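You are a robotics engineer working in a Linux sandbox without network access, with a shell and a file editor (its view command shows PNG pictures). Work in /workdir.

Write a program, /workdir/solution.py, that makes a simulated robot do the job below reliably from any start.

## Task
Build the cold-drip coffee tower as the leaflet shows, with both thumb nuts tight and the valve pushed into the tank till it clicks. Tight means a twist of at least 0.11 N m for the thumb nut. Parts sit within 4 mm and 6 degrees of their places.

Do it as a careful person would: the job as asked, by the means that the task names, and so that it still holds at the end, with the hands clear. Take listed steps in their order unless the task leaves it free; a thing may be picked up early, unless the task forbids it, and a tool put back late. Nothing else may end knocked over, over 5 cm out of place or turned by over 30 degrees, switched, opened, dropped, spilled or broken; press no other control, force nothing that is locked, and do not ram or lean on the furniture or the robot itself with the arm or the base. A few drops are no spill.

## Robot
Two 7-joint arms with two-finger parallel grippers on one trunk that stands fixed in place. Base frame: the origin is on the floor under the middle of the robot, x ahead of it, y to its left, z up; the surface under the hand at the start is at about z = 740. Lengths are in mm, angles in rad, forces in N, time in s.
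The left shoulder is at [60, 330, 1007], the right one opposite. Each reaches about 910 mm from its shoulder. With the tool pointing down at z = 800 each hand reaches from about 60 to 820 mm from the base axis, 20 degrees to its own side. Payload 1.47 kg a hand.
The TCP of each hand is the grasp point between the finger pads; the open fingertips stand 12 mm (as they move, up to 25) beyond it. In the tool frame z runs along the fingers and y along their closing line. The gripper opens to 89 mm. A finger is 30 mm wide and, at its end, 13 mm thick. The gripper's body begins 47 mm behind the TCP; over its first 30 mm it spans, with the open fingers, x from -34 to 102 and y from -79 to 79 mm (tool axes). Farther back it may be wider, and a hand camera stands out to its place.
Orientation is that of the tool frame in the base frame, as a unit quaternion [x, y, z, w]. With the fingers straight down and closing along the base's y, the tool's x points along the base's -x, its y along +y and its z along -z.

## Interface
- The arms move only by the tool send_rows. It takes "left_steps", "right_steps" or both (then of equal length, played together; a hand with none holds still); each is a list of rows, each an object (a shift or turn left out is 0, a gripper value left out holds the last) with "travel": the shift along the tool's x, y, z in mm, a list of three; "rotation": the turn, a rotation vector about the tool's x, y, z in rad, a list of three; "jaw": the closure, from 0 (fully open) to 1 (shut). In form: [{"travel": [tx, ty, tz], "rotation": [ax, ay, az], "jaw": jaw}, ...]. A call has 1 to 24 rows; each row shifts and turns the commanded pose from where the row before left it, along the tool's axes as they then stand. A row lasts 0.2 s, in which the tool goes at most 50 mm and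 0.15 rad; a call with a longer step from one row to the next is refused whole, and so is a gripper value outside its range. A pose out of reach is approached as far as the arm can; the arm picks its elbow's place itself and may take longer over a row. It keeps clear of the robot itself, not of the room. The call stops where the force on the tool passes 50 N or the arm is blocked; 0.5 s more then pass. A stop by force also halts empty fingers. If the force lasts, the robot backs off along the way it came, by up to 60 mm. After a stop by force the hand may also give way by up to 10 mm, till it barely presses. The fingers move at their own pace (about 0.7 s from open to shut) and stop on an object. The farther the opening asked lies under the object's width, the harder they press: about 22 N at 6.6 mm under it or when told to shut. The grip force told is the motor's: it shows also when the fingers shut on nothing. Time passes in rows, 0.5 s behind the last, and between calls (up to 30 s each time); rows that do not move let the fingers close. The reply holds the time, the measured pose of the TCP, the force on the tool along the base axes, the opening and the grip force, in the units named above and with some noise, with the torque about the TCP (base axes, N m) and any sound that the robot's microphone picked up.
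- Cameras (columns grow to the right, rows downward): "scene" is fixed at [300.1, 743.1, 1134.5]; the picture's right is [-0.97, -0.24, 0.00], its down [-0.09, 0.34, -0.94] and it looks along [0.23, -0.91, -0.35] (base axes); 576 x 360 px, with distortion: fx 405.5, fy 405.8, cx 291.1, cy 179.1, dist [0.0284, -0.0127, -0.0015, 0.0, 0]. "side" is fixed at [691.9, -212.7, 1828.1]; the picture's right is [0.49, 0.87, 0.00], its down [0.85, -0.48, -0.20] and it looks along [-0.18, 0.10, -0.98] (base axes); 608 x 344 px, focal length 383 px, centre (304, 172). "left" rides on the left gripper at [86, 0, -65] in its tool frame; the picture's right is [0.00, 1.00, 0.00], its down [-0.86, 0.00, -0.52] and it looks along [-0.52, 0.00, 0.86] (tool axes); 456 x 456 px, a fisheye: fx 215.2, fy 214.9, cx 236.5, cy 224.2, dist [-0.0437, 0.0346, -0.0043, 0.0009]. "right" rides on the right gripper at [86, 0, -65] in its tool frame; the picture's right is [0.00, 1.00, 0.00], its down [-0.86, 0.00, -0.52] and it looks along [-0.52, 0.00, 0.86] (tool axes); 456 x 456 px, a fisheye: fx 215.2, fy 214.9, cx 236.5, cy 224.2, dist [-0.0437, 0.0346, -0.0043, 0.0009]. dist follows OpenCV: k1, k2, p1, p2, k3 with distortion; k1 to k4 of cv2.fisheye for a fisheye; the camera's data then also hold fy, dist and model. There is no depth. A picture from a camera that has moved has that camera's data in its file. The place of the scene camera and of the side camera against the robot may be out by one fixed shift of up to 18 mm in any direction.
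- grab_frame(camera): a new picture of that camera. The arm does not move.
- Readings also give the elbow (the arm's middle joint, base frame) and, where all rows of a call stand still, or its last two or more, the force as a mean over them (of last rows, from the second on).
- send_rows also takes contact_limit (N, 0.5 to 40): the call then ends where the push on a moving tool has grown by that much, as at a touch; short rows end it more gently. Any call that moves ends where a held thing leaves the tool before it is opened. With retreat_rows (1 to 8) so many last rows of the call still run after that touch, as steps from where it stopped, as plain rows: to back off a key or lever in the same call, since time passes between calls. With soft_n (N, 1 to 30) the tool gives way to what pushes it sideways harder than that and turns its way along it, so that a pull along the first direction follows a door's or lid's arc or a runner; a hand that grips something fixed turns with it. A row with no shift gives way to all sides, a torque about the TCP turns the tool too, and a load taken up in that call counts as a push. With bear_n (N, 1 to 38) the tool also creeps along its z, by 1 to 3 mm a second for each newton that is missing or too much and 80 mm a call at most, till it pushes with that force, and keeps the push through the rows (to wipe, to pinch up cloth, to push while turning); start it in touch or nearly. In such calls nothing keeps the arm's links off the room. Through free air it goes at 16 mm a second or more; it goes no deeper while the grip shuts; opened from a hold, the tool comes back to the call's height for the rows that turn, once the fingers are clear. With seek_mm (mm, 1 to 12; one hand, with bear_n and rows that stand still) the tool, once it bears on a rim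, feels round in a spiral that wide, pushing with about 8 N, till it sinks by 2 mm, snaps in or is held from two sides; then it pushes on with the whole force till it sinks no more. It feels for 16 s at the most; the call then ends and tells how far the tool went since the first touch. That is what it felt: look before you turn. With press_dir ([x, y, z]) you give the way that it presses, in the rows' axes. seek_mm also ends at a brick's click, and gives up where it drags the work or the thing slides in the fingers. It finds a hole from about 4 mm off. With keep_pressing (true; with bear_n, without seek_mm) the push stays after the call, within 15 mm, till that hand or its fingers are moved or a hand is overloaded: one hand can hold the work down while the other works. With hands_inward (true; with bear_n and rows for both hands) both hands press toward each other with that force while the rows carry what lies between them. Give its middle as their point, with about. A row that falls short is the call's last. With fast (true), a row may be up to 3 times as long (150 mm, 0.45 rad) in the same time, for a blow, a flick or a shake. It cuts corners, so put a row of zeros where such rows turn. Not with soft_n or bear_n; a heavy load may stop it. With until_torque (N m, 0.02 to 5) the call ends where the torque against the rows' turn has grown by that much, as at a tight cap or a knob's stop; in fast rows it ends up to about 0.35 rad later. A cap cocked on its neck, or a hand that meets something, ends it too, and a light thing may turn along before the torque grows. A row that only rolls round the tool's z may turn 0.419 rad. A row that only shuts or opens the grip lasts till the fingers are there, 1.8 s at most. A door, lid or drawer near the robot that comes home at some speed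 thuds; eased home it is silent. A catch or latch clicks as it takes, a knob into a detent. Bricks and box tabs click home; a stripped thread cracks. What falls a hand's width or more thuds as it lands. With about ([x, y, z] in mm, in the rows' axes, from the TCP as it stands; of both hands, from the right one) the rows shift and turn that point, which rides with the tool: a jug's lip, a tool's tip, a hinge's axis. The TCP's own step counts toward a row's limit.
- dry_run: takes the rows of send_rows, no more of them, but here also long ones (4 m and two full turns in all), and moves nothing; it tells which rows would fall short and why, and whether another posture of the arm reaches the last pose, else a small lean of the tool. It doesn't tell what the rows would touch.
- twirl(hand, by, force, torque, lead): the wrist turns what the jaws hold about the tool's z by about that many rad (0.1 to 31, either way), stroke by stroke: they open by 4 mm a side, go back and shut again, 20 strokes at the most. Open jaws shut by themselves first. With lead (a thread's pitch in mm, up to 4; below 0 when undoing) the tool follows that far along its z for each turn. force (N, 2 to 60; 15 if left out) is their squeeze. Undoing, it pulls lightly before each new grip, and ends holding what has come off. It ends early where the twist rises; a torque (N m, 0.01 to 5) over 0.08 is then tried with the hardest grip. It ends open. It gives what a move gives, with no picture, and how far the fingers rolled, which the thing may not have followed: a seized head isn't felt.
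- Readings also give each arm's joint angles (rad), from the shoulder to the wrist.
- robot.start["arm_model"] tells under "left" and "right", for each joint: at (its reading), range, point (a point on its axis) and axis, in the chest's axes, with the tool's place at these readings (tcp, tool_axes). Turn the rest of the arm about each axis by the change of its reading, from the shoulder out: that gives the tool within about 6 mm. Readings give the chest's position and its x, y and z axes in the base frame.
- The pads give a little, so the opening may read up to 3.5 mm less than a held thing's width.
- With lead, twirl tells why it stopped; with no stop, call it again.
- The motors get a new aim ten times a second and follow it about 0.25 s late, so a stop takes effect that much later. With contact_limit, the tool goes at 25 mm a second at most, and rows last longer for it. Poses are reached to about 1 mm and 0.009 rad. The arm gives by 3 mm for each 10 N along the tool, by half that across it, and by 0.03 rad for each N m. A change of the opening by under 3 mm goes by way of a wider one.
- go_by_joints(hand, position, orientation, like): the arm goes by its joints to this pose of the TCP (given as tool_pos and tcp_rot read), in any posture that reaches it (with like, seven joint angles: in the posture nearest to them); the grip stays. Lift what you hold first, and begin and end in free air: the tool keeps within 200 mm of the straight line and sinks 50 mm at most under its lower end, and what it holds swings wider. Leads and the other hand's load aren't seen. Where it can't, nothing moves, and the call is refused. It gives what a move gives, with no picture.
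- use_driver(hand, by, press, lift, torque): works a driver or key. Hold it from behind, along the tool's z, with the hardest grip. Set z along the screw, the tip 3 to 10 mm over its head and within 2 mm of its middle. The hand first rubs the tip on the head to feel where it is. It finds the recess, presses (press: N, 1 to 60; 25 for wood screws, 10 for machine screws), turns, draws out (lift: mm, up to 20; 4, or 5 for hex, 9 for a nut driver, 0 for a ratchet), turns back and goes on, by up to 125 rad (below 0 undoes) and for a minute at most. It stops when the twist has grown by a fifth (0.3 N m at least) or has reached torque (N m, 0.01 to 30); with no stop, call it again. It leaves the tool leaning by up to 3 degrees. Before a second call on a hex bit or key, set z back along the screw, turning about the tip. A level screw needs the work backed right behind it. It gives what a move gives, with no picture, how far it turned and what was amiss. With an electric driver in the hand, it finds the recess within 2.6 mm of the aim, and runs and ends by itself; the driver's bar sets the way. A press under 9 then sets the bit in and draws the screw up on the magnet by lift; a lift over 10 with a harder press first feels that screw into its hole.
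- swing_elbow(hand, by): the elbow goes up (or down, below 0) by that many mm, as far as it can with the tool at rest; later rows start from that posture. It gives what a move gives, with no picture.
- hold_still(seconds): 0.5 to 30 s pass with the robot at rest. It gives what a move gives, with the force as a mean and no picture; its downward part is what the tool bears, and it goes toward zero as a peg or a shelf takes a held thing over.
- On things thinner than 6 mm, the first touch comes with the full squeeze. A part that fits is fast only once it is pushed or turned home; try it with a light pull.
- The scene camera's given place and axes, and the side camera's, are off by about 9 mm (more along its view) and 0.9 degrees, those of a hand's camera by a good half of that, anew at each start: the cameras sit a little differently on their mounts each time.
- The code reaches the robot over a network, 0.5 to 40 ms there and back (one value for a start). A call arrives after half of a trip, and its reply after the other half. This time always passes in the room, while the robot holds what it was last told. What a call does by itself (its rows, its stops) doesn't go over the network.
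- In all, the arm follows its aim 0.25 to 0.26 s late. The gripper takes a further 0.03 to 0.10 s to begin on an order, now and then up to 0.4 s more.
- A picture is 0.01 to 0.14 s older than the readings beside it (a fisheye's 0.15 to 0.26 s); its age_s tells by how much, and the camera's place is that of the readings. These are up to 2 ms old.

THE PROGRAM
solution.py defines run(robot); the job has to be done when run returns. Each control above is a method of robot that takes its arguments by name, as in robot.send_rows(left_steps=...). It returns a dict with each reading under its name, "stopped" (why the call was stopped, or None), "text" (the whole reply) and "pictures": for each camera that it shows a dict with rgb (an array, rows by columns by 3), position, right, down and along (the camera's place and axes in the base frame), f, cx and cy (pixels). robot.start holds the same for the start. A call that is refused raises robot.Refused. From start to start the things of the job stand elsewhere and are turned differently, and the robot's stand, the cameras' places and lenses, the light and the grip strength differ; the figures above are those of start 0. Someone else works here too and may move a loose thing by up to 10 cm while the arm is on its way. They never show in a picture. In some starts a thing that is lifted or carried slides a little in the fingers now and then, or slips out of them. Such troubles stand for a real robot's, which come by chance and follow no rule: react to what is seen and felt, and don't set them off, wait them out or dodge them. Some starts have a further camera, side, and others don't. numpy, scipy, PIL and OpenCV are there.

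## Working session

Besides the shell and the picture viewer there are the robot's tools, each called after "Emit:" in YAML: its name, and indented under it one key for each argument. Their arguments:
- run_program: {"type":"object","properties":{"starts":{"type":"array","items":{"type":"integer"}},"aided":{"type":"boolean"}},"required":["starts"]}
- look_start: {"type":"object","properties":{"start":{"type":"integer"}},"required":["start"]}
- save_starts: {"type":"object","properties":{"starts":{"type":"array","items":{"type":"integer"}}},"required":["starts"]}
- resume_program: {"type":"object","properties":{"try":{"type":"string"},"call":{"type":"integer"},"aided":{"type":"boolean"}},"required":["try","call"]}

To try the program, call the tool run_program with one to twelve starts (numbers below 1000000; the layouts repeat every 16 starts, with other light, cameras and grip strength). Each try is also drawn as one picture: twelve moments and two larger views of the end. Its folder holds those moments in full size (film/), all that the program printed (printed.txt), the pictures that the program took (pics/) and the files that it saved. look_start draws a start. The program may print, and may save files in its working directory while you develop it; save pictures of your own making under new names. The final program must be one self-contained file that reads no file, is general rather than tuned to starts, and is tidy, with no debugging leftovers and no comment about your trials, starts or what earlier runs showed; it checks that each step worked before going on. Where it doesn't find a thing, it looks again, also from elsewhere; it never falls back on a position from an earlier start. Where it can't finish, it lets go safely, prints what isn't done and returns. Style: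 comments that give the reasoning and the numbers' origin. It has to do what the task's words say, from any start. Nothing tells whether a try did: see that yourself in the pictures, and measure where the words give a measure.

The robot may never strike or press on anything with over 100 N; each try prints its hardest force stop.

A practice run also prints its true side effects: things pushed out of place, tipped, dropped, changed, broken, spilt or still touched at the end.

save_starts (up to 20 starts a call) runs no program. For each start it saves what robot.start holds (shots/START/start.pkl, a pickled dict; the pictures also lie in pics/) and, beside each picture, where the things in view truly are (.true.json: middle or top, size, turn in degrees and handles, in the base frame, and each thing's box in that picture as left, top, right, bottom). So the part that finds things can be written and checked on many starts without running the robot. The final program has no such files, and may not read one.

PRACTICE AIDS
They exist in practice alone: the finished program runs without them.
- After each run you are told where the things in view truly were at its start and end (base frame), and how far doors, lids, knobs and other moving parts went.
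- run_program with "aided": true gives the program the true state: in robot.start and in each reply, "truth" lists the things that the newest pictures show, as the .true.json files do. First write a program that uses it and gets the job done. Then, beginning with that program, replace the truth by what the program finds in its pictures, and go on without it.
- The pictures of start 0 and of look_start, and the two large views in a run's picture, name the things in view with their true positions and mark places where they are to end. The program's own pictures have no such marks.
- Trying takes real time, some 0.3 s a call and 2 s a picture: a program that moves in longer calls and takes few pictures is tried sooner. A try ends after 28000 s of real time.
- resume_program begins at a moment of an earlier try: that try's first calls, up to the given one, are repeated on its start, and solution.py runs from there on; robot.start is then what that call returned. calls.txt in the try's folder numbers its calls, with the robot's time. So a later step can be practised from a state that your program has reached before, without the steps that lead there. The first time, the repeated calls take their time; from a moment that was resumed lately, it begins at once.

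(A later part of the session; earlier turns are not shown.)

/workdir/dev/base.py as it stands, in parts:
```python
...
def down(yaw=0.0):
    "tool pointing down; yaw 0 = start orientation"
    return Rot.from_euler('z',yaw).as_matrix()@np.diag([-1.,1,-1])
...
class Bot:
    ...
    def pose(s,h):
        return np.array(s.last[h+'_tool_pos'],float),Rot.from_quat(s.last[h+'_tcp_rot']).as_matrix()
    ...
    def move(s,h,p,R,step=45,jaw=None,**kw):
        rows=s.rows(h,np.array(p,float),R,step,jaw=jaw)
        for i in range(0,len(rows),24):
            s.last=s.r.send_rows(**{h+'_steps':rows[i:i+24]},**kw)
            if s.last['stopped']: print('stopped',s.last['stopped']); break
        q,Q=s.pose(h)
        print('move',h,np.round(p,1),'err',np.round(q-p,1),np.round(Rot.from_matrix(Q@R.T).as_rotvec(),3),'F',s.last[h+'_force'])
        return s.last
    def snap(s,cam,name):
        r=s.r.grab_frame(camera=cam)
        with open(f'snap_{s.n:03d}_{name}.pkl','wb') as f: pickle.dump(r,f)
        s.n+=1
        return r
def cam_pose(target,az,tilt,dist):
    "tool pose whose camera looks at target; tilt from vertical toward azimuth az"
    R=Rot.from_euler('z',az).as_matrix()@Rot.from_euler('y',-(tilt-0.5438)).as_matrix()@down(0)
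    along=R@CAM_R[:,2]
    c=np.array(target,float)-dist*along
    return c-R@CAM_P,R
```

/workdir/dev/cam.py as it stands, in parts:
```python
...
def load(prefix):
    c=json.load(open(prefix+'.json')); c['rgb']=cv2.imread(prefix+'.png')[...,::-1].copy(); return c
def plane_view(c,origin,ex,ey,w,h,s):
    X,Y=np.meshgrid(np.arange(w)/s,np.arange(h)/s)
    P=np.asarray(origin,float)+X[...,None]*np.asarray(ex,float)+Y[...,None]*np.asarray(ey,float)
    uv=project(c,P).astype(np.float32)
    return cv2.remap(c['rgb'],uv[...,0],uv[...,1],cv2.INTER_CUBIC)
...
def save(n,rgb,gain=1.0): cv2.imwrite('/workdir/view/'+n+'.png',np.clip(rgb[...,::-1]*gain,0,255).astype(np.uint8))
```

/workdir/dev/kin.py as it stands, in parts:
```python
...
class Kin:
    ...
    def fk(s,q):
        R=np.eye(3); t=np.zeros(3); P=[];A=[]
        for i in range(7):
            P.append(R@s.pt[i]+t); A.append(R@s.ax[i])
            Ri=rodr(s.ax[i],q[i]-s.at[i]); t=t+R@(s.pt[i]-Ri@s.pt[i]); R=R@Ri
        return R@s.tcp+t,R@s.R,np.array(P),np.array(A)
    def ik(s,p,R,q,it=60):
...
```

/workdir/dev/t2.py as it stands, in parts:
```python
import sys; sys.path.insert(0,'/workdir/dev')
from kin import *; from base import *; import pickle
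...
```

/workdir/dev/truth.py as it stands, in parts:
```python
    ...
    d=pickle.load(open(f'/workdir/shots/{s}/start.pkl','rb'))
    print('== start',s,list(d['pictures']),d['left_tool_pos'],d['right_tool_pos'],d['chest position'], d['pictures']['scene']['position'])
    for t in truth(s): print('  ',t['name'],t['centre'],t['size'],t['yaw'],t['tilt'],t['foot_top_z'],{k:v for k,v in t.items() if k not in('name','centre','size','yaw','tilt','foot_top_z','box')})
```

Emit:
run_program:
  starts: [0]
  aided: true

```text
start 0: the program ran to its end; ended at 163 s after 131 calls; force stops 0; side effects: none; picture: runs/003_start0/film.png
truly, at the start (base frame, mm): drip stand middle [528.0, -130.0, 864.0], turned -90.0 degrees; small carafe middle [456.0, -346.0, 785.0], turned 100.0 degrees; oak shelf middle [537.0, 128.0, 765.0], turned -94.0 degrees; grounds chamber middle [672.0, -462.0, 783.0], turned 26.0 degrees; filter disc middle [604.0, -542.0, 759.0], turned -161.0 degrees; drip spreader middle [481.0, -555.0, 748.0], turned -45.0 degrees; black shelf middle [632.0, 121.0, 765.0], turned -94.0 degrees; water tank middle [647.0, -181.0, 788.0], turned 44.0 degrees; tank lid middle [384.0, 279.0, 753.0], turned 72.0 degrees; thumb nut middle [599.0, 260.0, 752.0], turned 171.0 degrees; thumb nut middle [491.0, 249.0, 757.0], turned -106.0 degrees; drip valve middle [585.0, -445.0, 809.0], turned -90.0 degrees; glassware board middle [525.0, -385.0, 762.0], turned -90.0 degrees; shelf board middle [522.0, 129.0, 750.0], turned -94.0 degrees; tower leaflet middle [810.0, -120.0, 873.0], turned -90.0 degrees
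truly, at the end (base frame, mm): drip stand middle [528.0, -130.0, 864.0], turned -90.0 degrees; small carafe middle [456.0, -346.0, 785.0], turned 100.0 degrees; oak shelf middle [537.0, 128.0, 765.0], turned -94.0 degrees; grounds chamber middle [672.0, -462.0, 783.0], turned 26.0 degrees; filter disc middle [604.0, -542.0, 759.0], turned -161.0 degrees; drip spreader middle [481.0, -555.0, 748.0], turned -45.0 degrees; black shelf middle [632.0, 121.0, 765.0], turned -94.0 degrees; water tank middle [647.0, -181.0, 788.0], turned 44.0 degrees; tank lid middle [384.0, 279.0, 753.0], turned 72.0 degrees; thumb nut middle [599.0, 260.0, 752.0], turned 171.0 degrees; thumb nut middle [491.0, 249.0, 757.0], turned -106.0 degrees; drip valve middle [585.0, -445.0, 809.0], turned -90.0 degrees; shelf board middle [522.0, 129.0, 750.0], turned -94.0 degrees; scrap tray middle [585.0, 460.0, 755.0], turned -90.0 degrees; tower leaflet middle [810.0, -120.0, 873.0], turned -90.0 degrees; glassware board middle [525.0, -385.0, 762.0], turned -90.0 degrees
 0.003] F [-0.5, -0.2, -0.2]
move left [491.  276.3 798.7] err [-0.3 -0.3  2.7] [0.005 0.    0.003] F [-0.3, 0.0, 0.3]
   q [0.321, 0.175, -0.255, 2.374, 0.407, 0.625, -1.833]
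move left [490.7 276.  900. ] err [ 0.4  1.5 -2. ] [ 0.    -0.003  0.   ] F [0.7, 0.1, -0.3]
move left [594.8 260.  900. ] err [ 0.3 -1.7 -0.7] [-0.003  0.004 -0.005] F [-0.7, -0.1, -0.6]
move left [594.8 260.  801.7] err [-0.3  0.8 -0.5] [-0.004 -0.004 -0.001] F [-0.3, -0.3, 0.4]
   q [0.288, 0.342, -0.185, 2.367, -0.251, -0.031, -2.761]
move left [594.5 260.8 900. ] err [-0.8 -1.1  1.4] [-0.001  0.002 -0.002] F [-0.1, -0.1, 0.5]
move left [592.3 262.4 900. ] err [ 1.5 -0.8 -0.7] [0.004 0.002 0.008] F [0.5, 0.1, 0.4]
move left [592.3 262.4 801.4] err [ 1.4 -0.  -1.2] [-0.    -0.001 -0.001] F [-0.4, 0.4, 0.1]
   q [0.37, 0.621, -0.274, 1.665, 0.119, 1.112, -0.29]
move left [593.7 262.4 900. ] err [-1.8  1.3  2. ] [-0.    -0.002 -0.   ] F [-0.4, 0.6, -0.1]
move left [599.  278.9 900. ] err [ 0.3 -0.7 -0.9] [-0.     0.006 -0.   ] F [-0.4, 0.1, -0.3]
move left [599.  278.9 798.2] err [0.  1.4 0.6] [0.003 0.    0.003] F [-0.1, 0.1, 0.5]
   q [0.206, 0.463, -0.122, 1.941, 0.082, 0.742, -1.532]
move left [599.  280.3 900. ] err [-2.1  0.8  0.9] [ 0.    -0.003 -0.003] F [1.2, 0.5, -1.0]
move left [510.9 128.  900. ] err [ 1.8 -1.7 -1.7] [-0.001 -0.001 -0.004] F [-0.3, -0.5, 0.0]
move left [510.9 128.  832.1] err [ 0.4 -0.4  0.9] [-0.004 -0.003 -0.001] F [-0.2, 0.1, 0.0]
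   q [0.37, 0.147, 0.03, 2.423, -0.724, 0.243, -2.065]
move left [511.3 127.6 900. ] err [-0.9 -0.1  0.3] [0.001 0.004 0.006] F [0.7, -0.3, -0.7]
move left [560.7 128.  900. ] err [ 0.9  0.8 -0.3] [ 0.    -0.005  0.   ] F [-0.6, 0.4, 0.5]
move left [560.7 128.  860.4] err [-0.   0.1  0.2] [-0.002  0.003  0.   ] F [-0.1, -1.5, 0.7]
   q [0.286, 0.63, 0.061, 1.443, 0.087, 1.421, -2.829]
move left [560.7 128.1 950. ] err [-0.4  1.4 -1.1] [0. 0. 0.] F [-0.6, 0.0, -0.6]
move left [638.8 121.  950. ] err [-2.6 -0.9 -0.4] [ 0.008  0.004 -0.001] F [0.1, -0.6, 0.0]
move left [638.8 121.  863.1] err [ 1.1 -3.2  0.1] [-0.002  0.004  0.   ] F [-0.3, 0.4, 0.3]
   q [0.304, 0.773, 0.037, 1.194, 0.04, 1.361, -2.822]
move left [639.9 117.8 950. ] err [2.8 0.7 1. ] [-0.002 -0.006 -0.002] F [0.2, -0.8, 0.1]
move left [555.7 158.2 950. ] err [-1.8 -1.2 -0.2] [-0.    -0.009 -0.001] F [-0.2, -0.2, -0.2]
move left [555.7 158.2 844.5] err [0.9 0.8 1.3] [0.004 0.005 0.001] F [0.0, 0.8, 0.2]
   q [-1.012, 0.651, 1.225, 2.311, -1.133, 0.326, -2.787]
```

```bash
cd /workdir; cat > dev/t3.py <<'E'
import sys,glob; sys.path.insert(0,'/workdir/dev')
from cam import *
fs=sorted(glob.glob('runs/003_start0/snap_*.pkl'))
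ims=[]
for f in fs:
    r=pickle.load(open(f,'rb')); c=list(r['pictures'].values())[0]
    im=c['rgb'][::-1,::-1].copy(); cv2.putText(im,f.split('snap_')[1][:-4],(5,20),0,.6,(255,255,0),1); ims.append(im)
while len(ims)%4: ims.append(ims[0]*0)
save('a',np.vstack([np.hstack(ims[i:i+4]) for i in range(0,16,4)]),1.4)
save('b',np.vstack([np.hstack(ims[i:i+4]) for i in range(16,len(ims),4)]),1.4)
print(r['truth'][:2])
E
python3 dev/t3.py
```

```text
[{'name': 'drip stand', 'centre': [528.0, -130.0, 864.0], 'size': [175.0, 110.0, 248.0], 'yaw': -90.0, 'tilt': 0, 'foot_top_z': [740.0, 988.0]}, {'name': 'small carafe', 'centre': [456.0, -346.0, 785.0], 'size': [56.0, 56.0, 75.0], 'yaw': 100.0, 'tilt': 0, 'foot_top_z': [748.0, 823.0]}]
```

View /workdir/view/a.png

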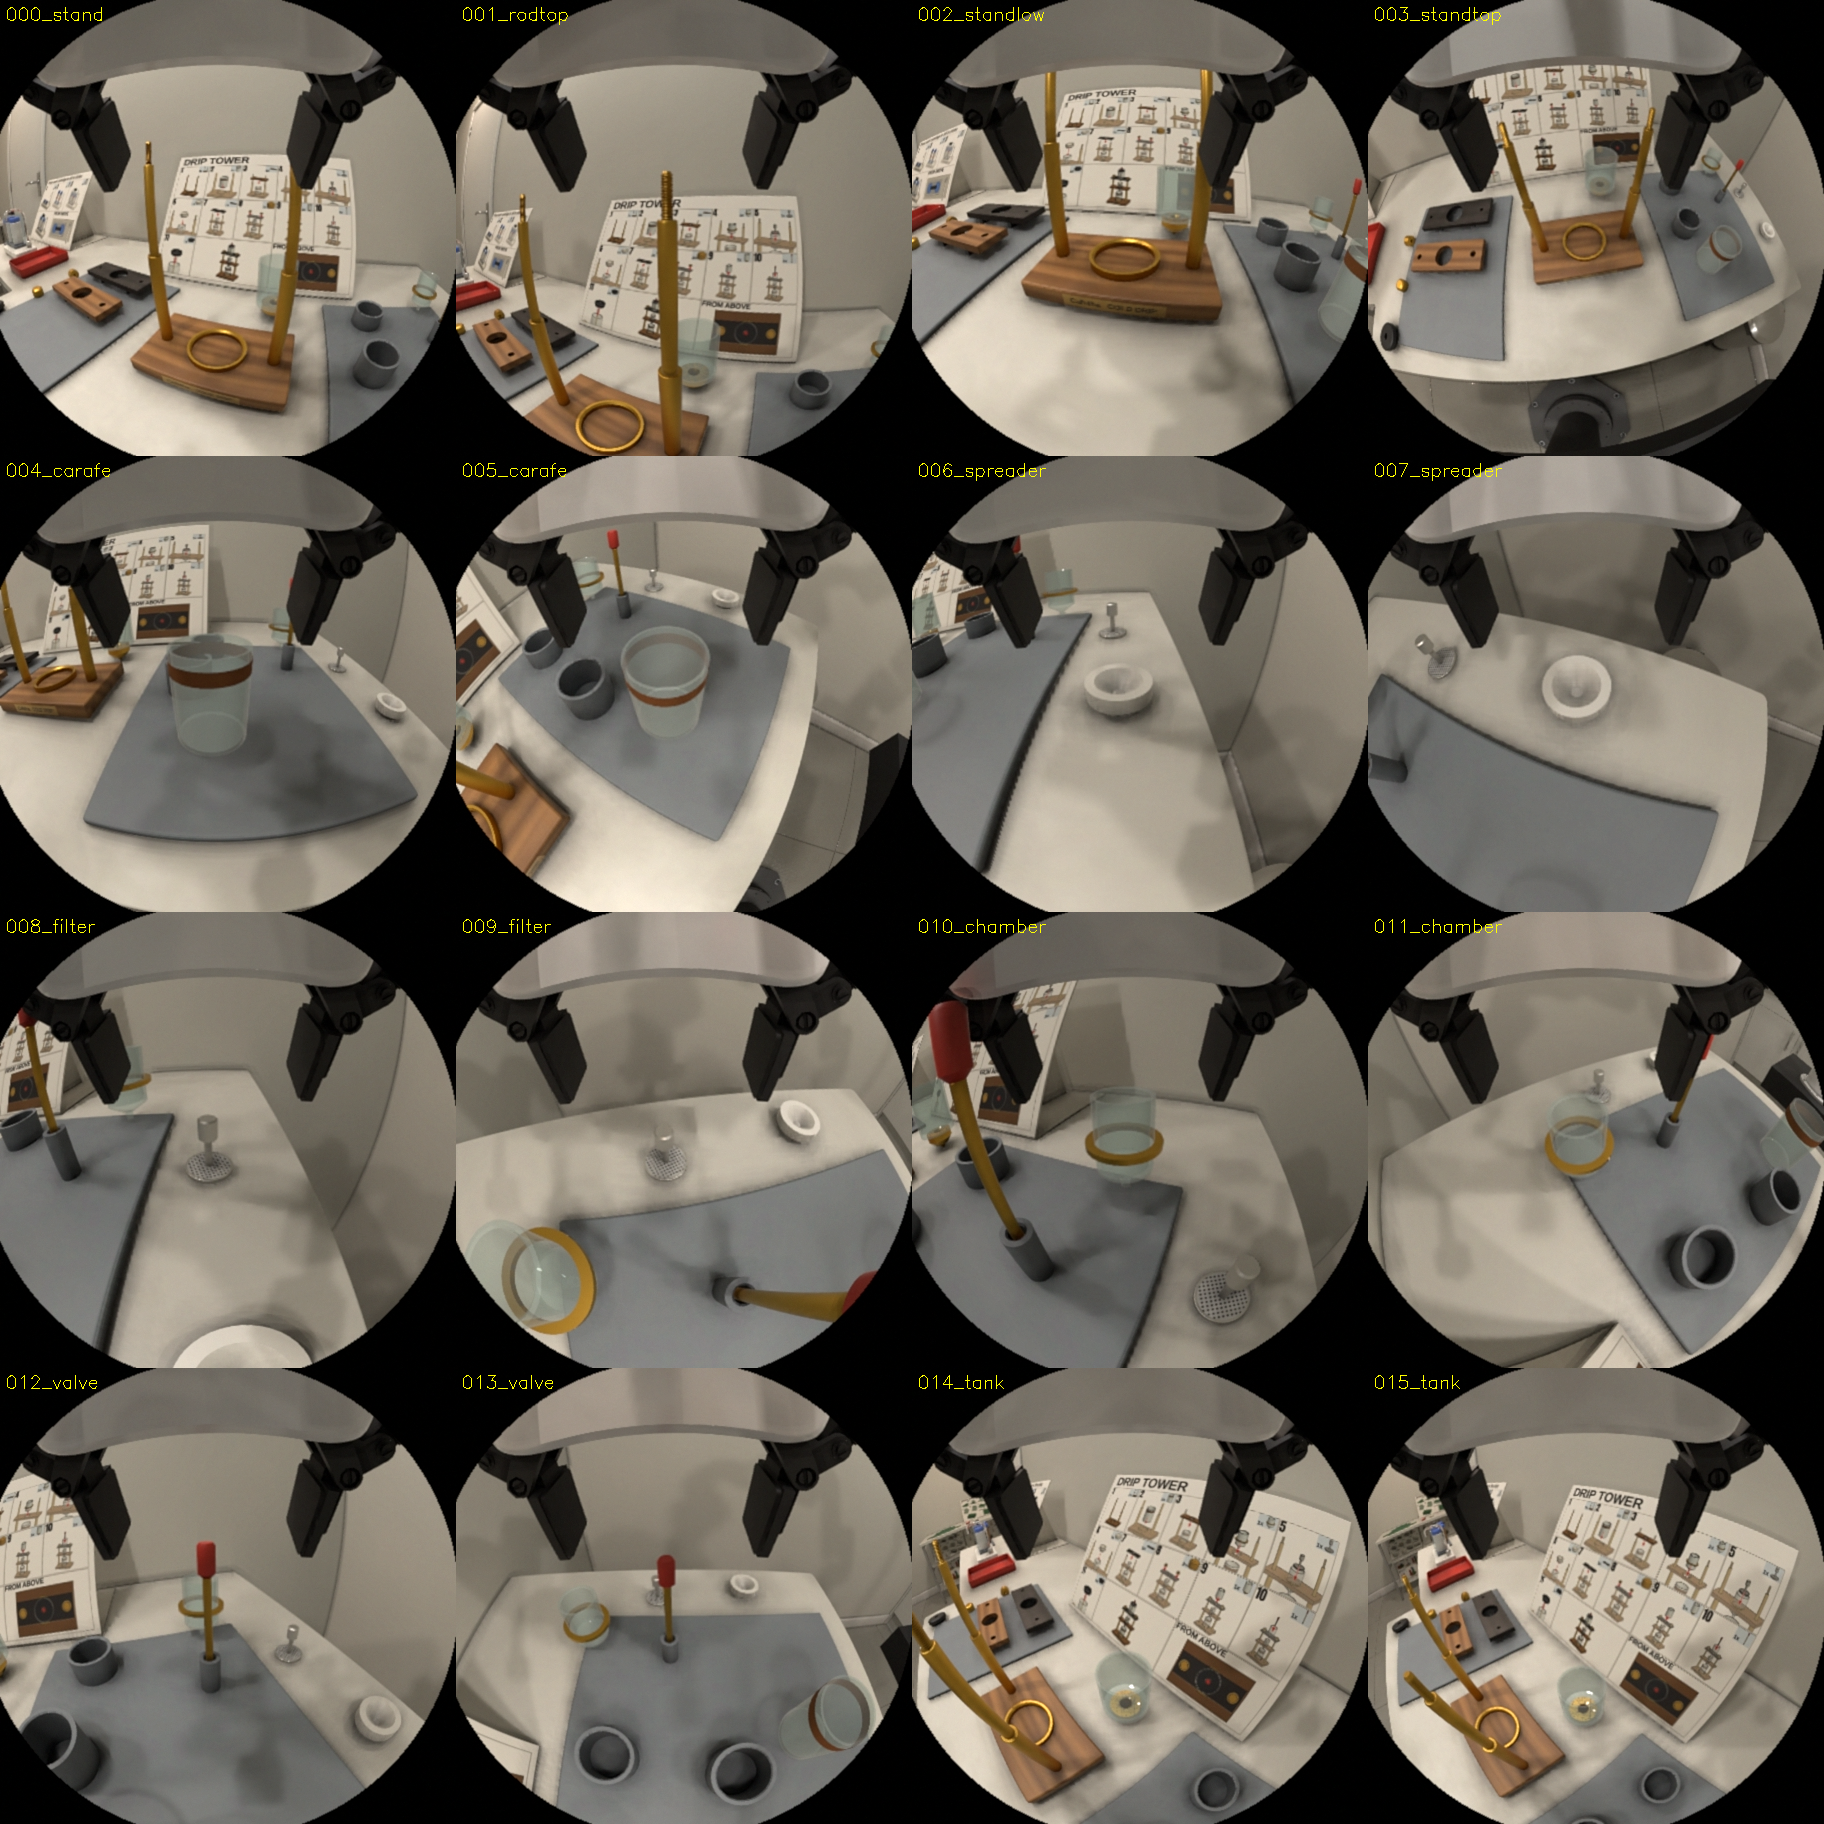

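View /workdir/view/b.png

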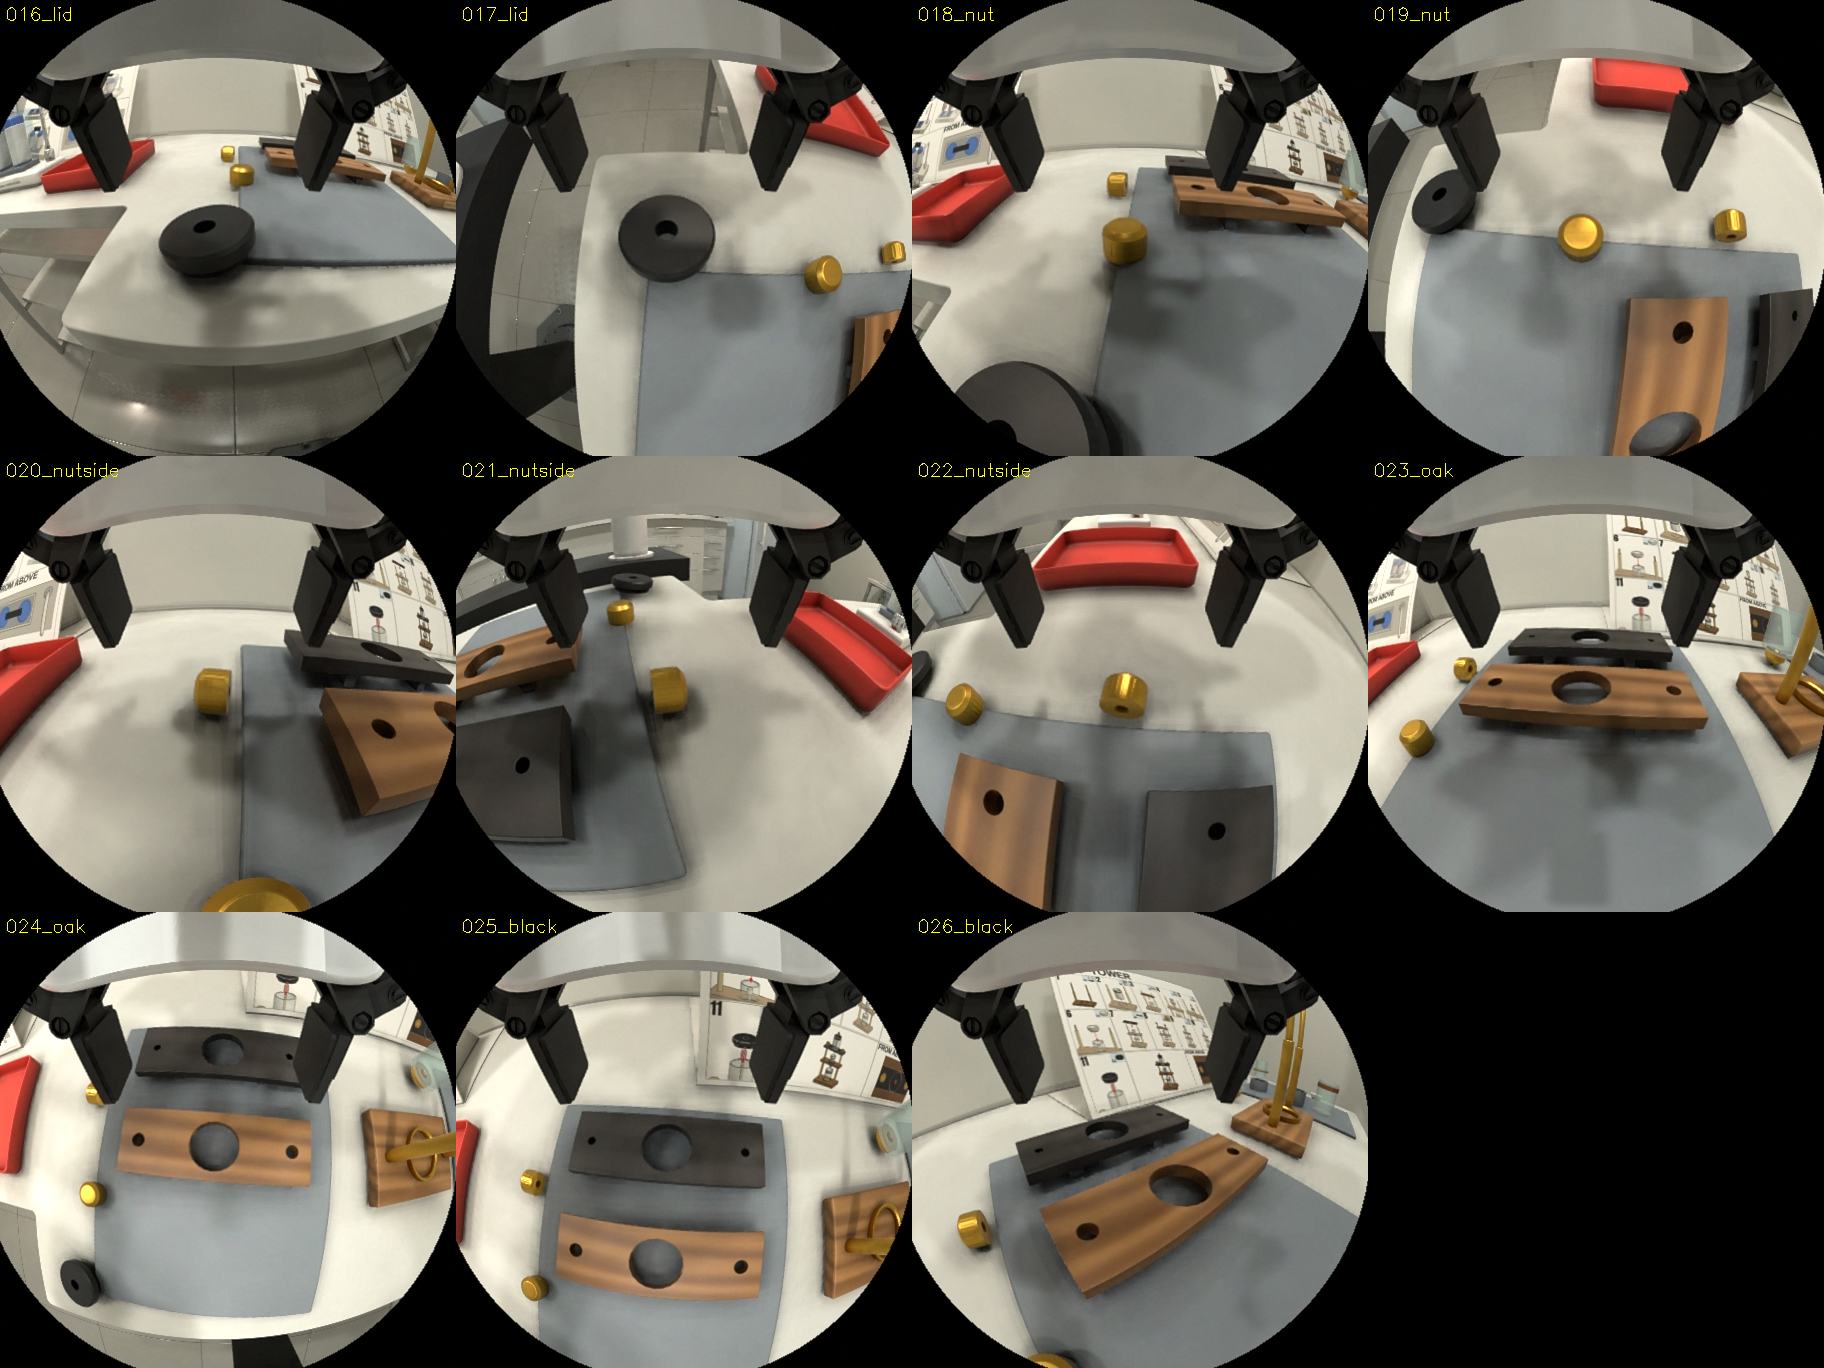

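```bash
cd /workdir; head -75 runs/003_start0/printed.txt | cut -c1-130 | awk 'NR<14 || NR>54'
cat > dev/ba.py <<'E'
import sys,glob; sys.path.insert(0,'/workdir/dev')
from cam import *
from scipy.spatial.transform import Rotation as Rot
from scipy.optimize import least_squares
np.set_printoptions(precision=3,suppress=True,linewidth=150)
def rays(c,uv):
    k=c['dist']; x=(uv[:,0]-c['cx'])/c['f']; y=(uv[:,1]-c['cy'])/c['fy']; rd=np.hypot(x,y)+1e-9; th=rd.copy()
    for _ in range(8):
        t2=th*th; th=rd/(1+t2*(k[0]+t2*(k[1]+t2*(k[2]+t2*k[3]))))
    return np.c_[x/rd*np.sin(th),y/rd*np.sin(th),np.cos(th)]
def axes(c):
    A=np.array([c['right'],c['down'],c['along']],float).T
    return Rot.from_matrix(A).as_matrix()
def calib(cs,extra=False):
    sift=cv2.SIFT_create(contrastThreshold=0.015)
    mask=np.zeros((456,456),np.uint8); cv2.circle(mask,(236,224),225,255,-1)
    med=np.median([cv2.cvtColor(c['rgb'],cv2.COLOR_RGB2GRAY) for c in cs],0)
    mask[380:]=0; mask[cv2.dilate((med<40).astype(np.uint8),np.ones((13,13)))>0]=0
    F=[]
    for c in cs:
        g=cv2.resize(cv2.cvtColor(c['rgb'],cv2.COLOR_RGB2GRAY),None,fx=2,fy=2,interpolation=cv2.INTER_CUBIC)
        k,d=sift.detectAndCompute(g,cv2.resize(mask,None,fx=2,fy=2))
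        uv=(np.array([p.pt for p in k])-.25+.5)/2-.5
        F.append((uv,d))
    M=[]
    for i in range(len(cs)):
        for j in range(i):
            b=np.array(cs[i]['position'])-cs[j]['position']
            if np.linalg.norm(b)<30: continue
            for m,n in cv2.BFMatcher().knnMatch(F[i][1],F[j][1],k=2):
                if m.distance<.7*n.distance: M.append((i,j,*F[i][0][m.queryIdx],*F[j][0][m.trainIdx]))
    M=np.array(M); I=M[:,0].astype(int);J=M[:,1].astype(int)
    A=np.array([axes(c) for c in cs]);P=np.array([c['position'] for c in cs])
    def res(x):
        c=dict(cs[0])
        if len(x)>6: c['f']*=1+x[6]; c['fy']*=1+x[6]; c['cx']+=x[7]; c['cy']+=x[8]
        R=A@Rot.from_rotvec(x[3:6]/200).as_matrix(); C=P+A@x[:3]
        a=np.einsum('nij,nj->ni',R[I],rays(c,M[:,2:4])); b=np.einsum('nij,nj->ni',R[J],rays(c,M[:,4:6])); t=C[I]-C[J]
        return 215*np.sum(np.cross(a,b)*t,1)/np.sqrt(np.sum(np.cross(a,t)**2,1)+np.sum(np.cross(b,t)**2,1))
    x=np.zeros(9 if extra else 6)
    for fs in (3,1,.3):
        r=least_squares(res,x,loss='cauchy',f_scale=fs); x=r.x
    e=res(x); ok=abs(e)<1
    print(len(M),ok.sum(),'rms',e[ok].std().round(3),x,'sd',np.sqrt(np.diag(np.linalg.inv(r.jac.T@r.jac)))*.3)
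    return x
def fixed(c,x):
    c=dict(c); A=axes(c); R=A@Rot.from_rotvec(x[3:6]/200).as_matrix()
    c['position']=np.array(c['position'])+A@x[:3]; c['right'],c['down'],c['along']=R.T; return c
if __name__=='__main__':
    out={}
    for h in ('right','left'):
        cs={f.split('snap_')[1][:-4]:r['pictures'][h] for f in sorted(glob.glob(sys.argv[1]+'/snap_*.pkl')) for r in [pickle.load(open(f,'rb'))] if h in r['pictures']}
        if not cs: continue
        x=calib(list(cs.values())); calib(list(cs.values()),True)
        out.update({k:fixed(c,x) for k,c in cs.items()})
    pickle.dump(out,open(sys.argv[1]+'/cal.pkl','wb'))
E
python3 dev/ba.py runs/003_start0
```

```text
move left [ 400  300 1100] err [-0.3  0.2 -0.5] [0. 0. 0.] F [-0.1, 0.3, -0.1]
move right [ 480.5 -308.5 1030. ] err [-0.5 -0.3 -0.6] [ 0.002 -0.002  0.   ] F [0.1, -0.6, 0.4]
move right [ 456.1 -156.2 1030. ] err [-0.2 -1.1  0.3] [-0.008  0.     0.003] F [0.2, 1.0, 0.1]
move right [ 456.1 -156.2  961.9] err [-0.3  2.1  1.6] [ 0.004  0.    -0.005] F [1.5, -0.7, -0.2]
   q [0.881, -0.485, -0.618, 2.719, -1.319, 0.183, -2.03]
move right [ 522.  -196.2 1000.7] err [ 1.2  0.5 -2.3] [0.005 0.001 0.005] F [0.6, 1.3, -0.8]
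   q [1.047, -0.387, -0.956, 2.47, -1.991, 0.007, -1.529]
move right [ 455.5 -142.8  868.4] err [-1.4  0.2  0.7] [-0.008 -0.001 -0.005] F [0.4, -0.4, 0.4]
   q [1.004, -0.148, -0.661, 2.637, -1.386, 0.185, -1.665]
move right [ 454.1 -142.6 1080. ] err [0.2 1.4 1.1] [0.001 0.    0.002] F [-0.6, 0.8, 0.4]
move right [ 445.1 -115.4 1080. ] err [ 2.  -2.8 -1.5] [ 0.002  0.001 -0.004] F [-0.4, -0.4, -1.2]
move right [ 445.1 -115.4 1007.6] err [-0.3 -0.1  0.3] [0.002 0.001 0.004] F [-0.4, -0.2, 0.3]
   q [1.311, -0.166, -0.754, 2.053, -0.117, 1.216, -2.367]
   q [2.272, -1.632, -1.056, 1.803, -1.543, 1.674, -3.056]
move right [ 629.8 -203.8 1050. ] err [  0.   -0.9 -10. ] [ 0.     0.005 -0.   ] F [0.1, 0.6, -0.2]
move right [ 654.7 -167.7 1050. ] err [-24.4 -36.  -10.1] [ 0.565 -0.394 -0.206] F [-1.0, -0.2, -0.1]
move right [ 654.7 -167.7  887.2] err [-24.2 -34.6 144. ] [ 0.53  -0.378 -0.202] F [-0.1, -0.3, -1.1]
   q [2.421, -1.641, -0.895, 1.681, -1.602, 1.883, -3.06]
move right [ 630.5 -202.3 1100. ] err [ -0.3  -0.1 -45. ] [-0.001  0.002 -0.002] F [-0.1, 0.2, -0.1]
move right [ 400 -350 1100] err [-1.6 -0.4  0.5] [ 0.     0.002 -0.008] F [-0.1, -0.7, 0.1]
move left [ 374.3  279.  1099.2] err [0.7 1.1 0.8] [0.004 0.001 0.001] F [-0.2, -0.2, -0.6]
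move left [374.3 279.  808.6] err [ 1.4 -3.4 -0.4] [-0.002 -0.003  0.002] F [0.4, 0.0, -0.3]
   q [-0.164, -0.269, 0.126, 3.021, -0.972, -0.059, -2.196]
move left [375.7 275.6 900. ] err [-1.3  1.3  1.5] [-0.002 -0.    -0.002] F [-0.4, -0.4, 0.7]
move left [384.  302.9 900. ] err [ 0.7  0.3 -0.5] [0.002 0.003 0.004] F [0.6, 0.3, -0.6]
move left [384.  302.9 804.1] err [ 0.1 -0.2  1. ] [-0.002  0.004 -0.006] F [-0.9, 0.0, -0.1]
   q [0.407, -0.164, -0.417, 2.751, 0.246, 0.56, -1.792]
move left [384.1 302.7 900. ] err [-0.1  0.6 -0.1] [ 0.003 -0.006  0.001] F [-0.8, -0.4, 0.4]
move left [486.8 249.  900. ] err [-0.7 -1.5 -1.8] [-0.003  0.    -0.003] F [-0.8, 0.2, -0.2]
move left [486.8 249.  806.7] err [-0.5  0.6  1.6] [-0.002  0.     0.001] F [0.1, -0.2, -0.1]
   q [0.305, 0.098, -0.29, 2.585, -1.351, -0.019, -1.761]
move left [486.3 249.6 900. ] err [-0.8  0.8  0.5] [0. 0. 0.] F [-0.3, 1.0, 0.9]
move left [491.  276.3 900. ] err [ 1.6 -0.4 -1.3] [0.004 0.002 0.003] F [-0.5, -0.2, -0.2]
move left [491.  276.3 798.7] err [-0.3 -0.3  2.7] [0.005 0.    0.003] F [-0.3, 0.0, 0.3]
4905 2762 rms 0.281 [-6.168  1.527  5.907 -1.77   0.327  1.095] sd [0.075 0.151 0.104 0.059 0.062 0.033]
4905 2773 rms 0.285 [-7.396  1.849  4.338 -2.569 -0.378  1.239  0.004 -1.196  0.642] sd [0.094 0.199 0.3   0.247 0.25  0.041 0.001 0.277 0.281]
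1523 616 rms 0.328 [-3.842  3.725  8.126 -1.412  0.412 -0.397] sd [0.063 0.224 0.324 0.083 0.115 0.103]
1523 612 rms 0.316 [-2.378  3.055  7.721 -4.687  1.888 -1.351  0.005  2.454  3.165] sd [0.095 0.272 0.457 0.387 0.728 0.144 0.001 0.732 0.35 ]
```

```bash
cd /workdir; cat > dev/t4.py <<'E'
import sys,glob; sys.path.insert(0,'/workdir/dev')
from cam import *
cs=pickle.load(open('runs/003_start0/cal.pkl','rb'))
def vert(c,xy,z0,z1,half,s,er=None):
    a=np.r_[xy,0]-c['position']; a[2]=0; a/=np.linalg.norm(a); r=np.cross(a,[0,0,1]) if er is None else np.array(er,float)
    im=plane_view(c,np.r_[xy,z1]-half*r,r,[0,0,-1],int(2*half*s),int((z1-z0)*s),s)
    im=np.clip(im*1.5,0,255).astype(np.uint8)
    for z in range(int(z0)//10*10+10,int(z1),10):
        y=int((z1-z)*s); cv2.line(im,(0,y),(10,y),(0,0,255),1); cv2.putText(im,str(z),(11,y+4),0,.4,(0,0,255),1)
    for u in range(-(half//10)*10,half,10):
        x=int((u+half)*s); cv2.line(im,(x,0),(x,10),(0,0,255),1); cv2.putText(im,str(u),(x-8,22),0,.4,(0,0,255),1)
    return im
def top(c,xy,z,hx,hy,s):
    im=plane_view(c,np.r_[xy[0]+hx,xy[1]+hy,z],[0,-1,0],[-1,0,0],int(2*hy*s),int(2*hx*s),s)
    im=np.clip(im*1.4,0,255).astype(np.uint8)
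    for u in range(-(hy//10)*10,hy,10):
        x=int((u+hy)*s); cv2.line(im,(x,0),(x,10),(0,0,255),1); cv2.putText(im,str(u),(x-8,22),0,.35,(0,0,255),1)
    for u in range(-(hx//10)*10,hx,10):
        y=int((u+hx)*s); cv2.line(im,(0,y),(10,y),(0,0,255),1); cv2.putText(im,str(u),(11,y+4),0,.35,(0,0,255),1)
    return im
def pad(ims,ax):
    n=max(i.shape[1-ax] for i in ims)
    return np.concatenate([np.pad(i,[(0,n-i.shape[0] if ax==1 else 0),(0,n-i.shape[1] if ax==0 else 0),(0,0)]) for i in ims],ax)
if __name__=='__main__':
  save('a',pad([pad([vert(cs['001_rodtop'],[528,-194],850,1000,25,6),vert(cs['002_standlow'],[528,-130],730,880,95,6,[0,-1,0])],1),
    pad([top(cs['024_oak'],[537,128],771,42,95,4),top(cs['025_black'],[632,121],771,42,95,4)],1)],0))
  save('b',pad([pad([vert(cs['004_carafe'],[456,-346],725,845,40,5),vert(cs['010_chamber'],[672,-462],730,835,40,6),vert(cs['012_valve'],[585,-445],740,880,20,5),vert(cs['002_standlow'],[647,-181],730,850,40,5)],1),
    pad([vert(cs['008_filter'],[604,-542],720,790,25,7),vert(cs['006_spreader'],[481,-555],720,785,30,7),vert(cs['016_lid'],[384,279],720,790,40,6),vert(cs['018_nut'],[491,249],730,785,20,8)],1)],0))
E
python3 dev/t4.py
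```

```text
(no output)
```

View /workdir/view/a.png

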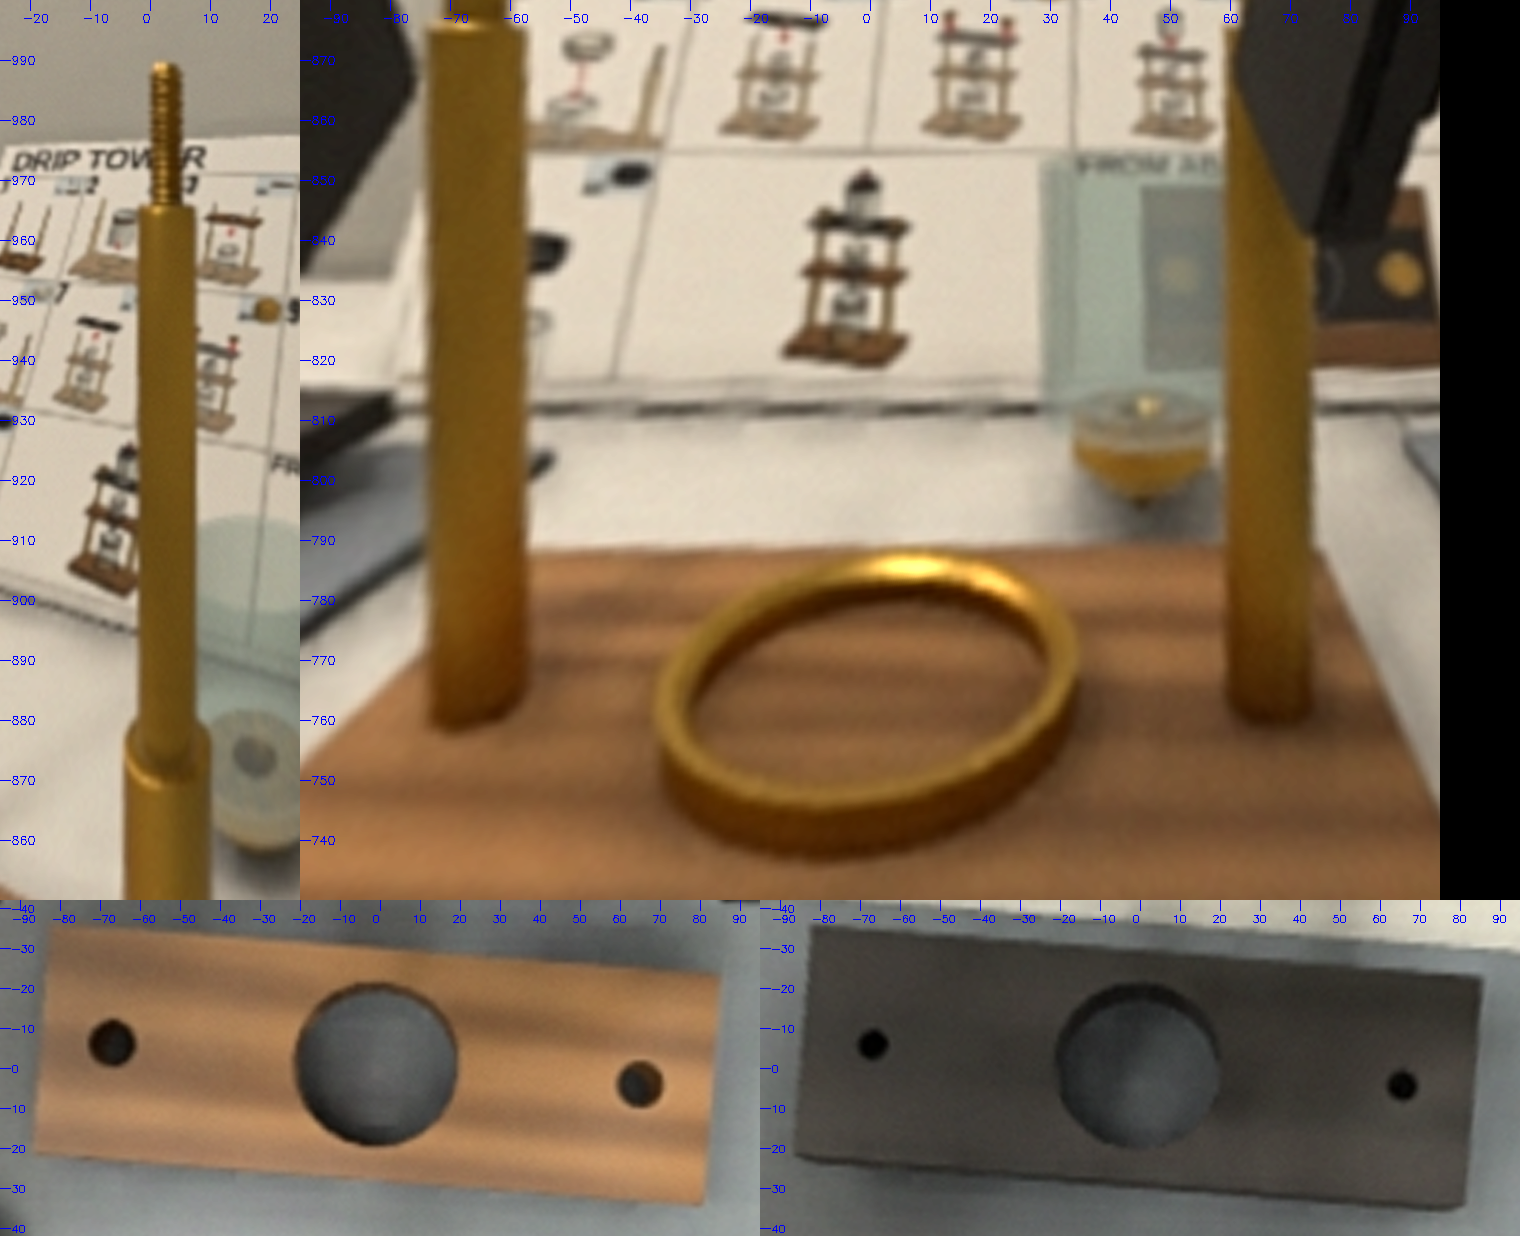

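View /workdir/view/b.png

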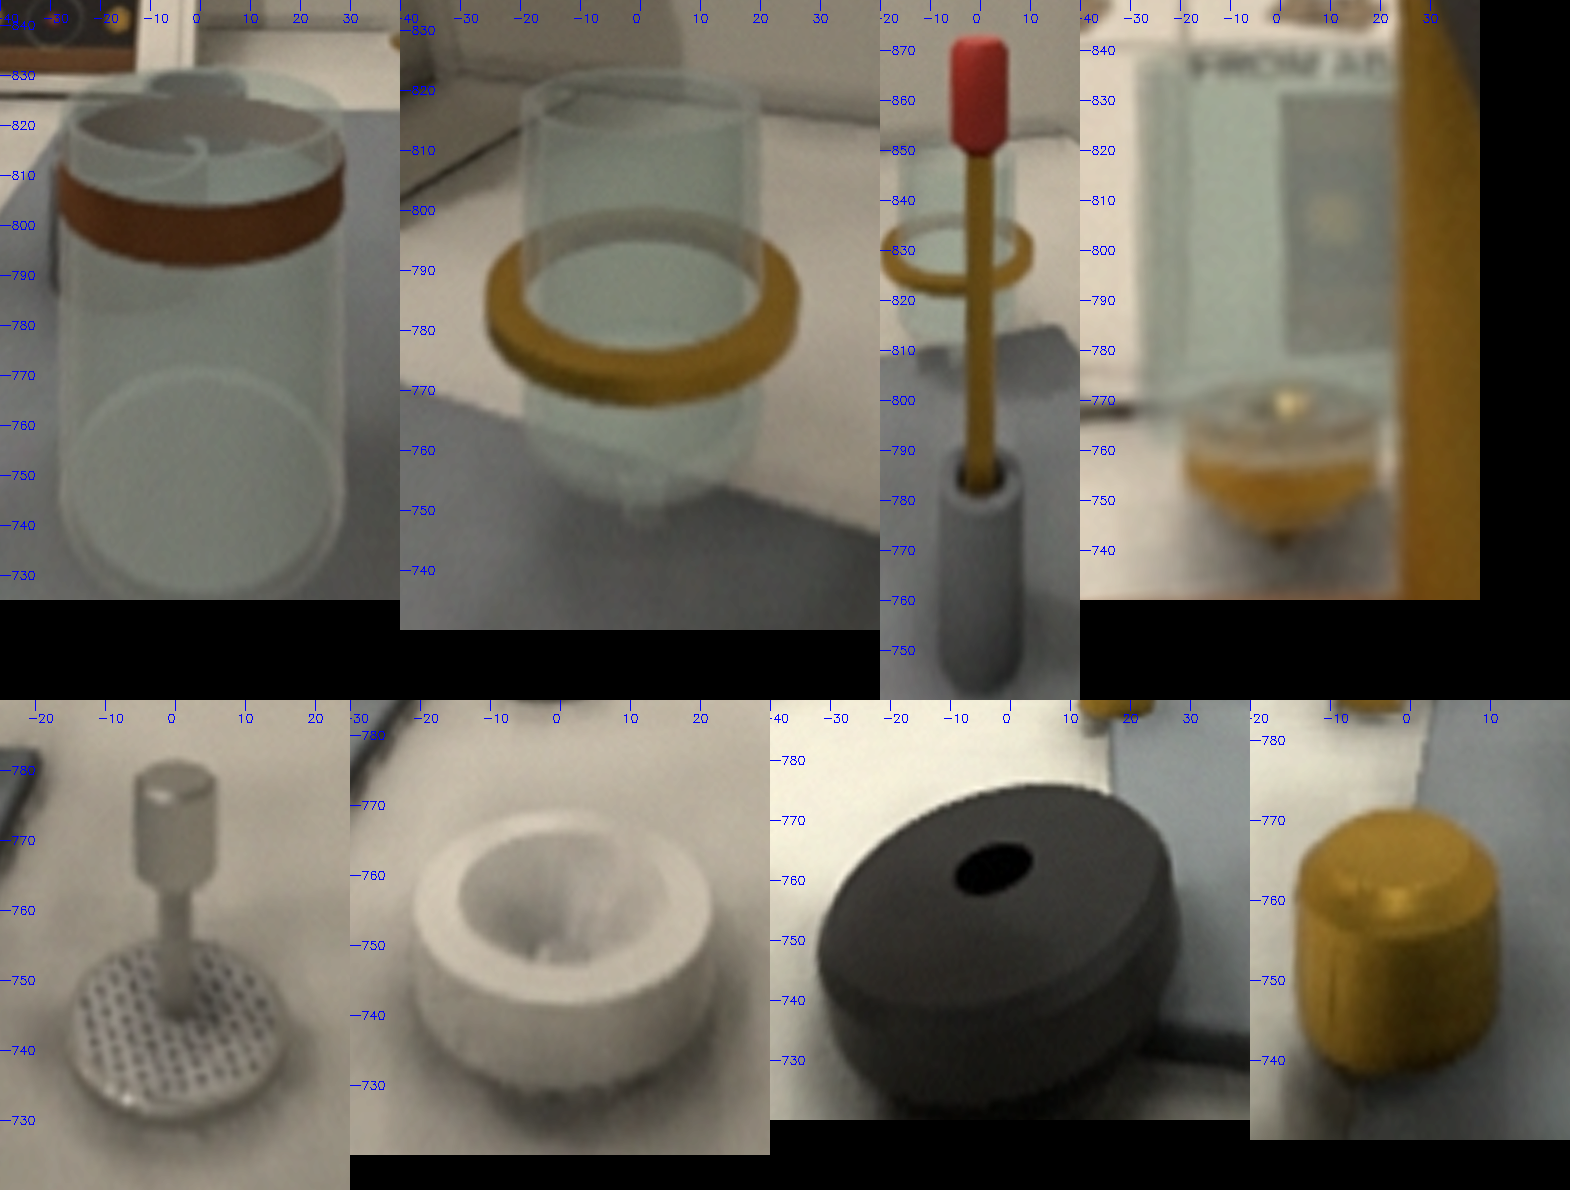

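```bash
cd /workdir; cat > solution.py <<'E'
import sys,os
sys.path.insert(0,'/workdir/dev')
from base import *
from kin import *
np.set_printoptions(precision=3,suppress=True,linewidth=150)
def run(robot):
    b=Bot(robot)
    def show(r,tag,h='right'):
        b.last=r
        print(tag,r['time_s'],r[h+'_tool_pos'],r[h+'_tcp_rot'],r[h+'_finger_gap'],r['stopped'])
    show(robot.start,'start')
    for i in range(3):
        show(robot.send_rows(right_steps=[{'travel':[0,0,0]}]),'zero')
    for i in range(3):
        show(robot.send_rows(right_steps=[{'travel':[0,0,-40]}]),'up40')
        show(robot.hold_still(seconds=1),' hold')
    for i in range(4):
        show(robot.send_rows(right_steps=[{'travel':[0,1,0]}]),'y+1')
    for i in range(3):
        show(robot.send_rows(right_steps=[{'travel':[0,0.3,0]}]),'y+.3')
    for i in range(3):
        show(robot.send_rows(right_steps=[{'travel':[0,0,5]}]),'dn5')
    for i in range(3):
        show(robot.send_rows(right_steps=[{'travel':[0,0,2]}]*10),'dn2x10')
    for i in range(3):
        show(robot.send_rows(right_steps=[{'travel':[0,0,-2]}]*10,contact_limit=5),'up2x10 cl')
    for i in range(3):
        show(robot.send_rows(right_steps=[{'travel':[0,10,0]}]*5+[{}]*2),'y10x5+2')
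    print(robot.dry_run(right_steps=[{'travel':[-400,0,0]}])['text'])
    k=Kin(robot.start,'right')
    for p,R in (([400,-100,1100],down(-1.5)),([400,-100,1100],down(-3.1)),([450,-200,1050],down(-4.7)),([450,-100,1100],down(-1.571))):
        r=robot.go_by_joints(hand='right',position=p,orientation=list(Rot.from_matrix(R).as_quat())); show(r,'gbj'); print(r['right_joint angles'],r['right_elbow'], k.fk(r['right_joint angles'])[0])
    print(r['text'])
    b.move('left',[400,300,1100],down(0))
    # the left camera looks at the right gripper
    t=np.array(b.pose('right')[0])
    p,R=cam_pose(t+[0,0,20],math.radians(-90),math.radians(80),230)
    kl=Kin(robot.start,'left'); q,e=kl.ik(p,R,[0,0,0,1.5,0,1,2.]); print(q,e)
    r=robot.go_by_joints(hand='left',position=list(p),orientation=list(Rot.from_matrix(R).as_quat())); show(r,'gbj','left'); print(r['left_joint angles'])
    for j in (0,.35,.7,1):
        show(robot.send_rows(right_steps=[{'jaw':j}]),f'jaw{j}'); b.snap('left',f'grip{j}'); b.snap('right',f'own{j}'); print(b.pose('right'))
    b.move('right',t,down(-3.1416),jaw=0); b.snap('left','gripside'); print(b.pose('right'))
    for j in (.1,.2,.3,.4,.5,.6,.7,.8,.9,1): show(robot.send_rows(right_steps=[{'jaw':j}]),f'jaw{j}')
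E
```

```text
(no output)
```

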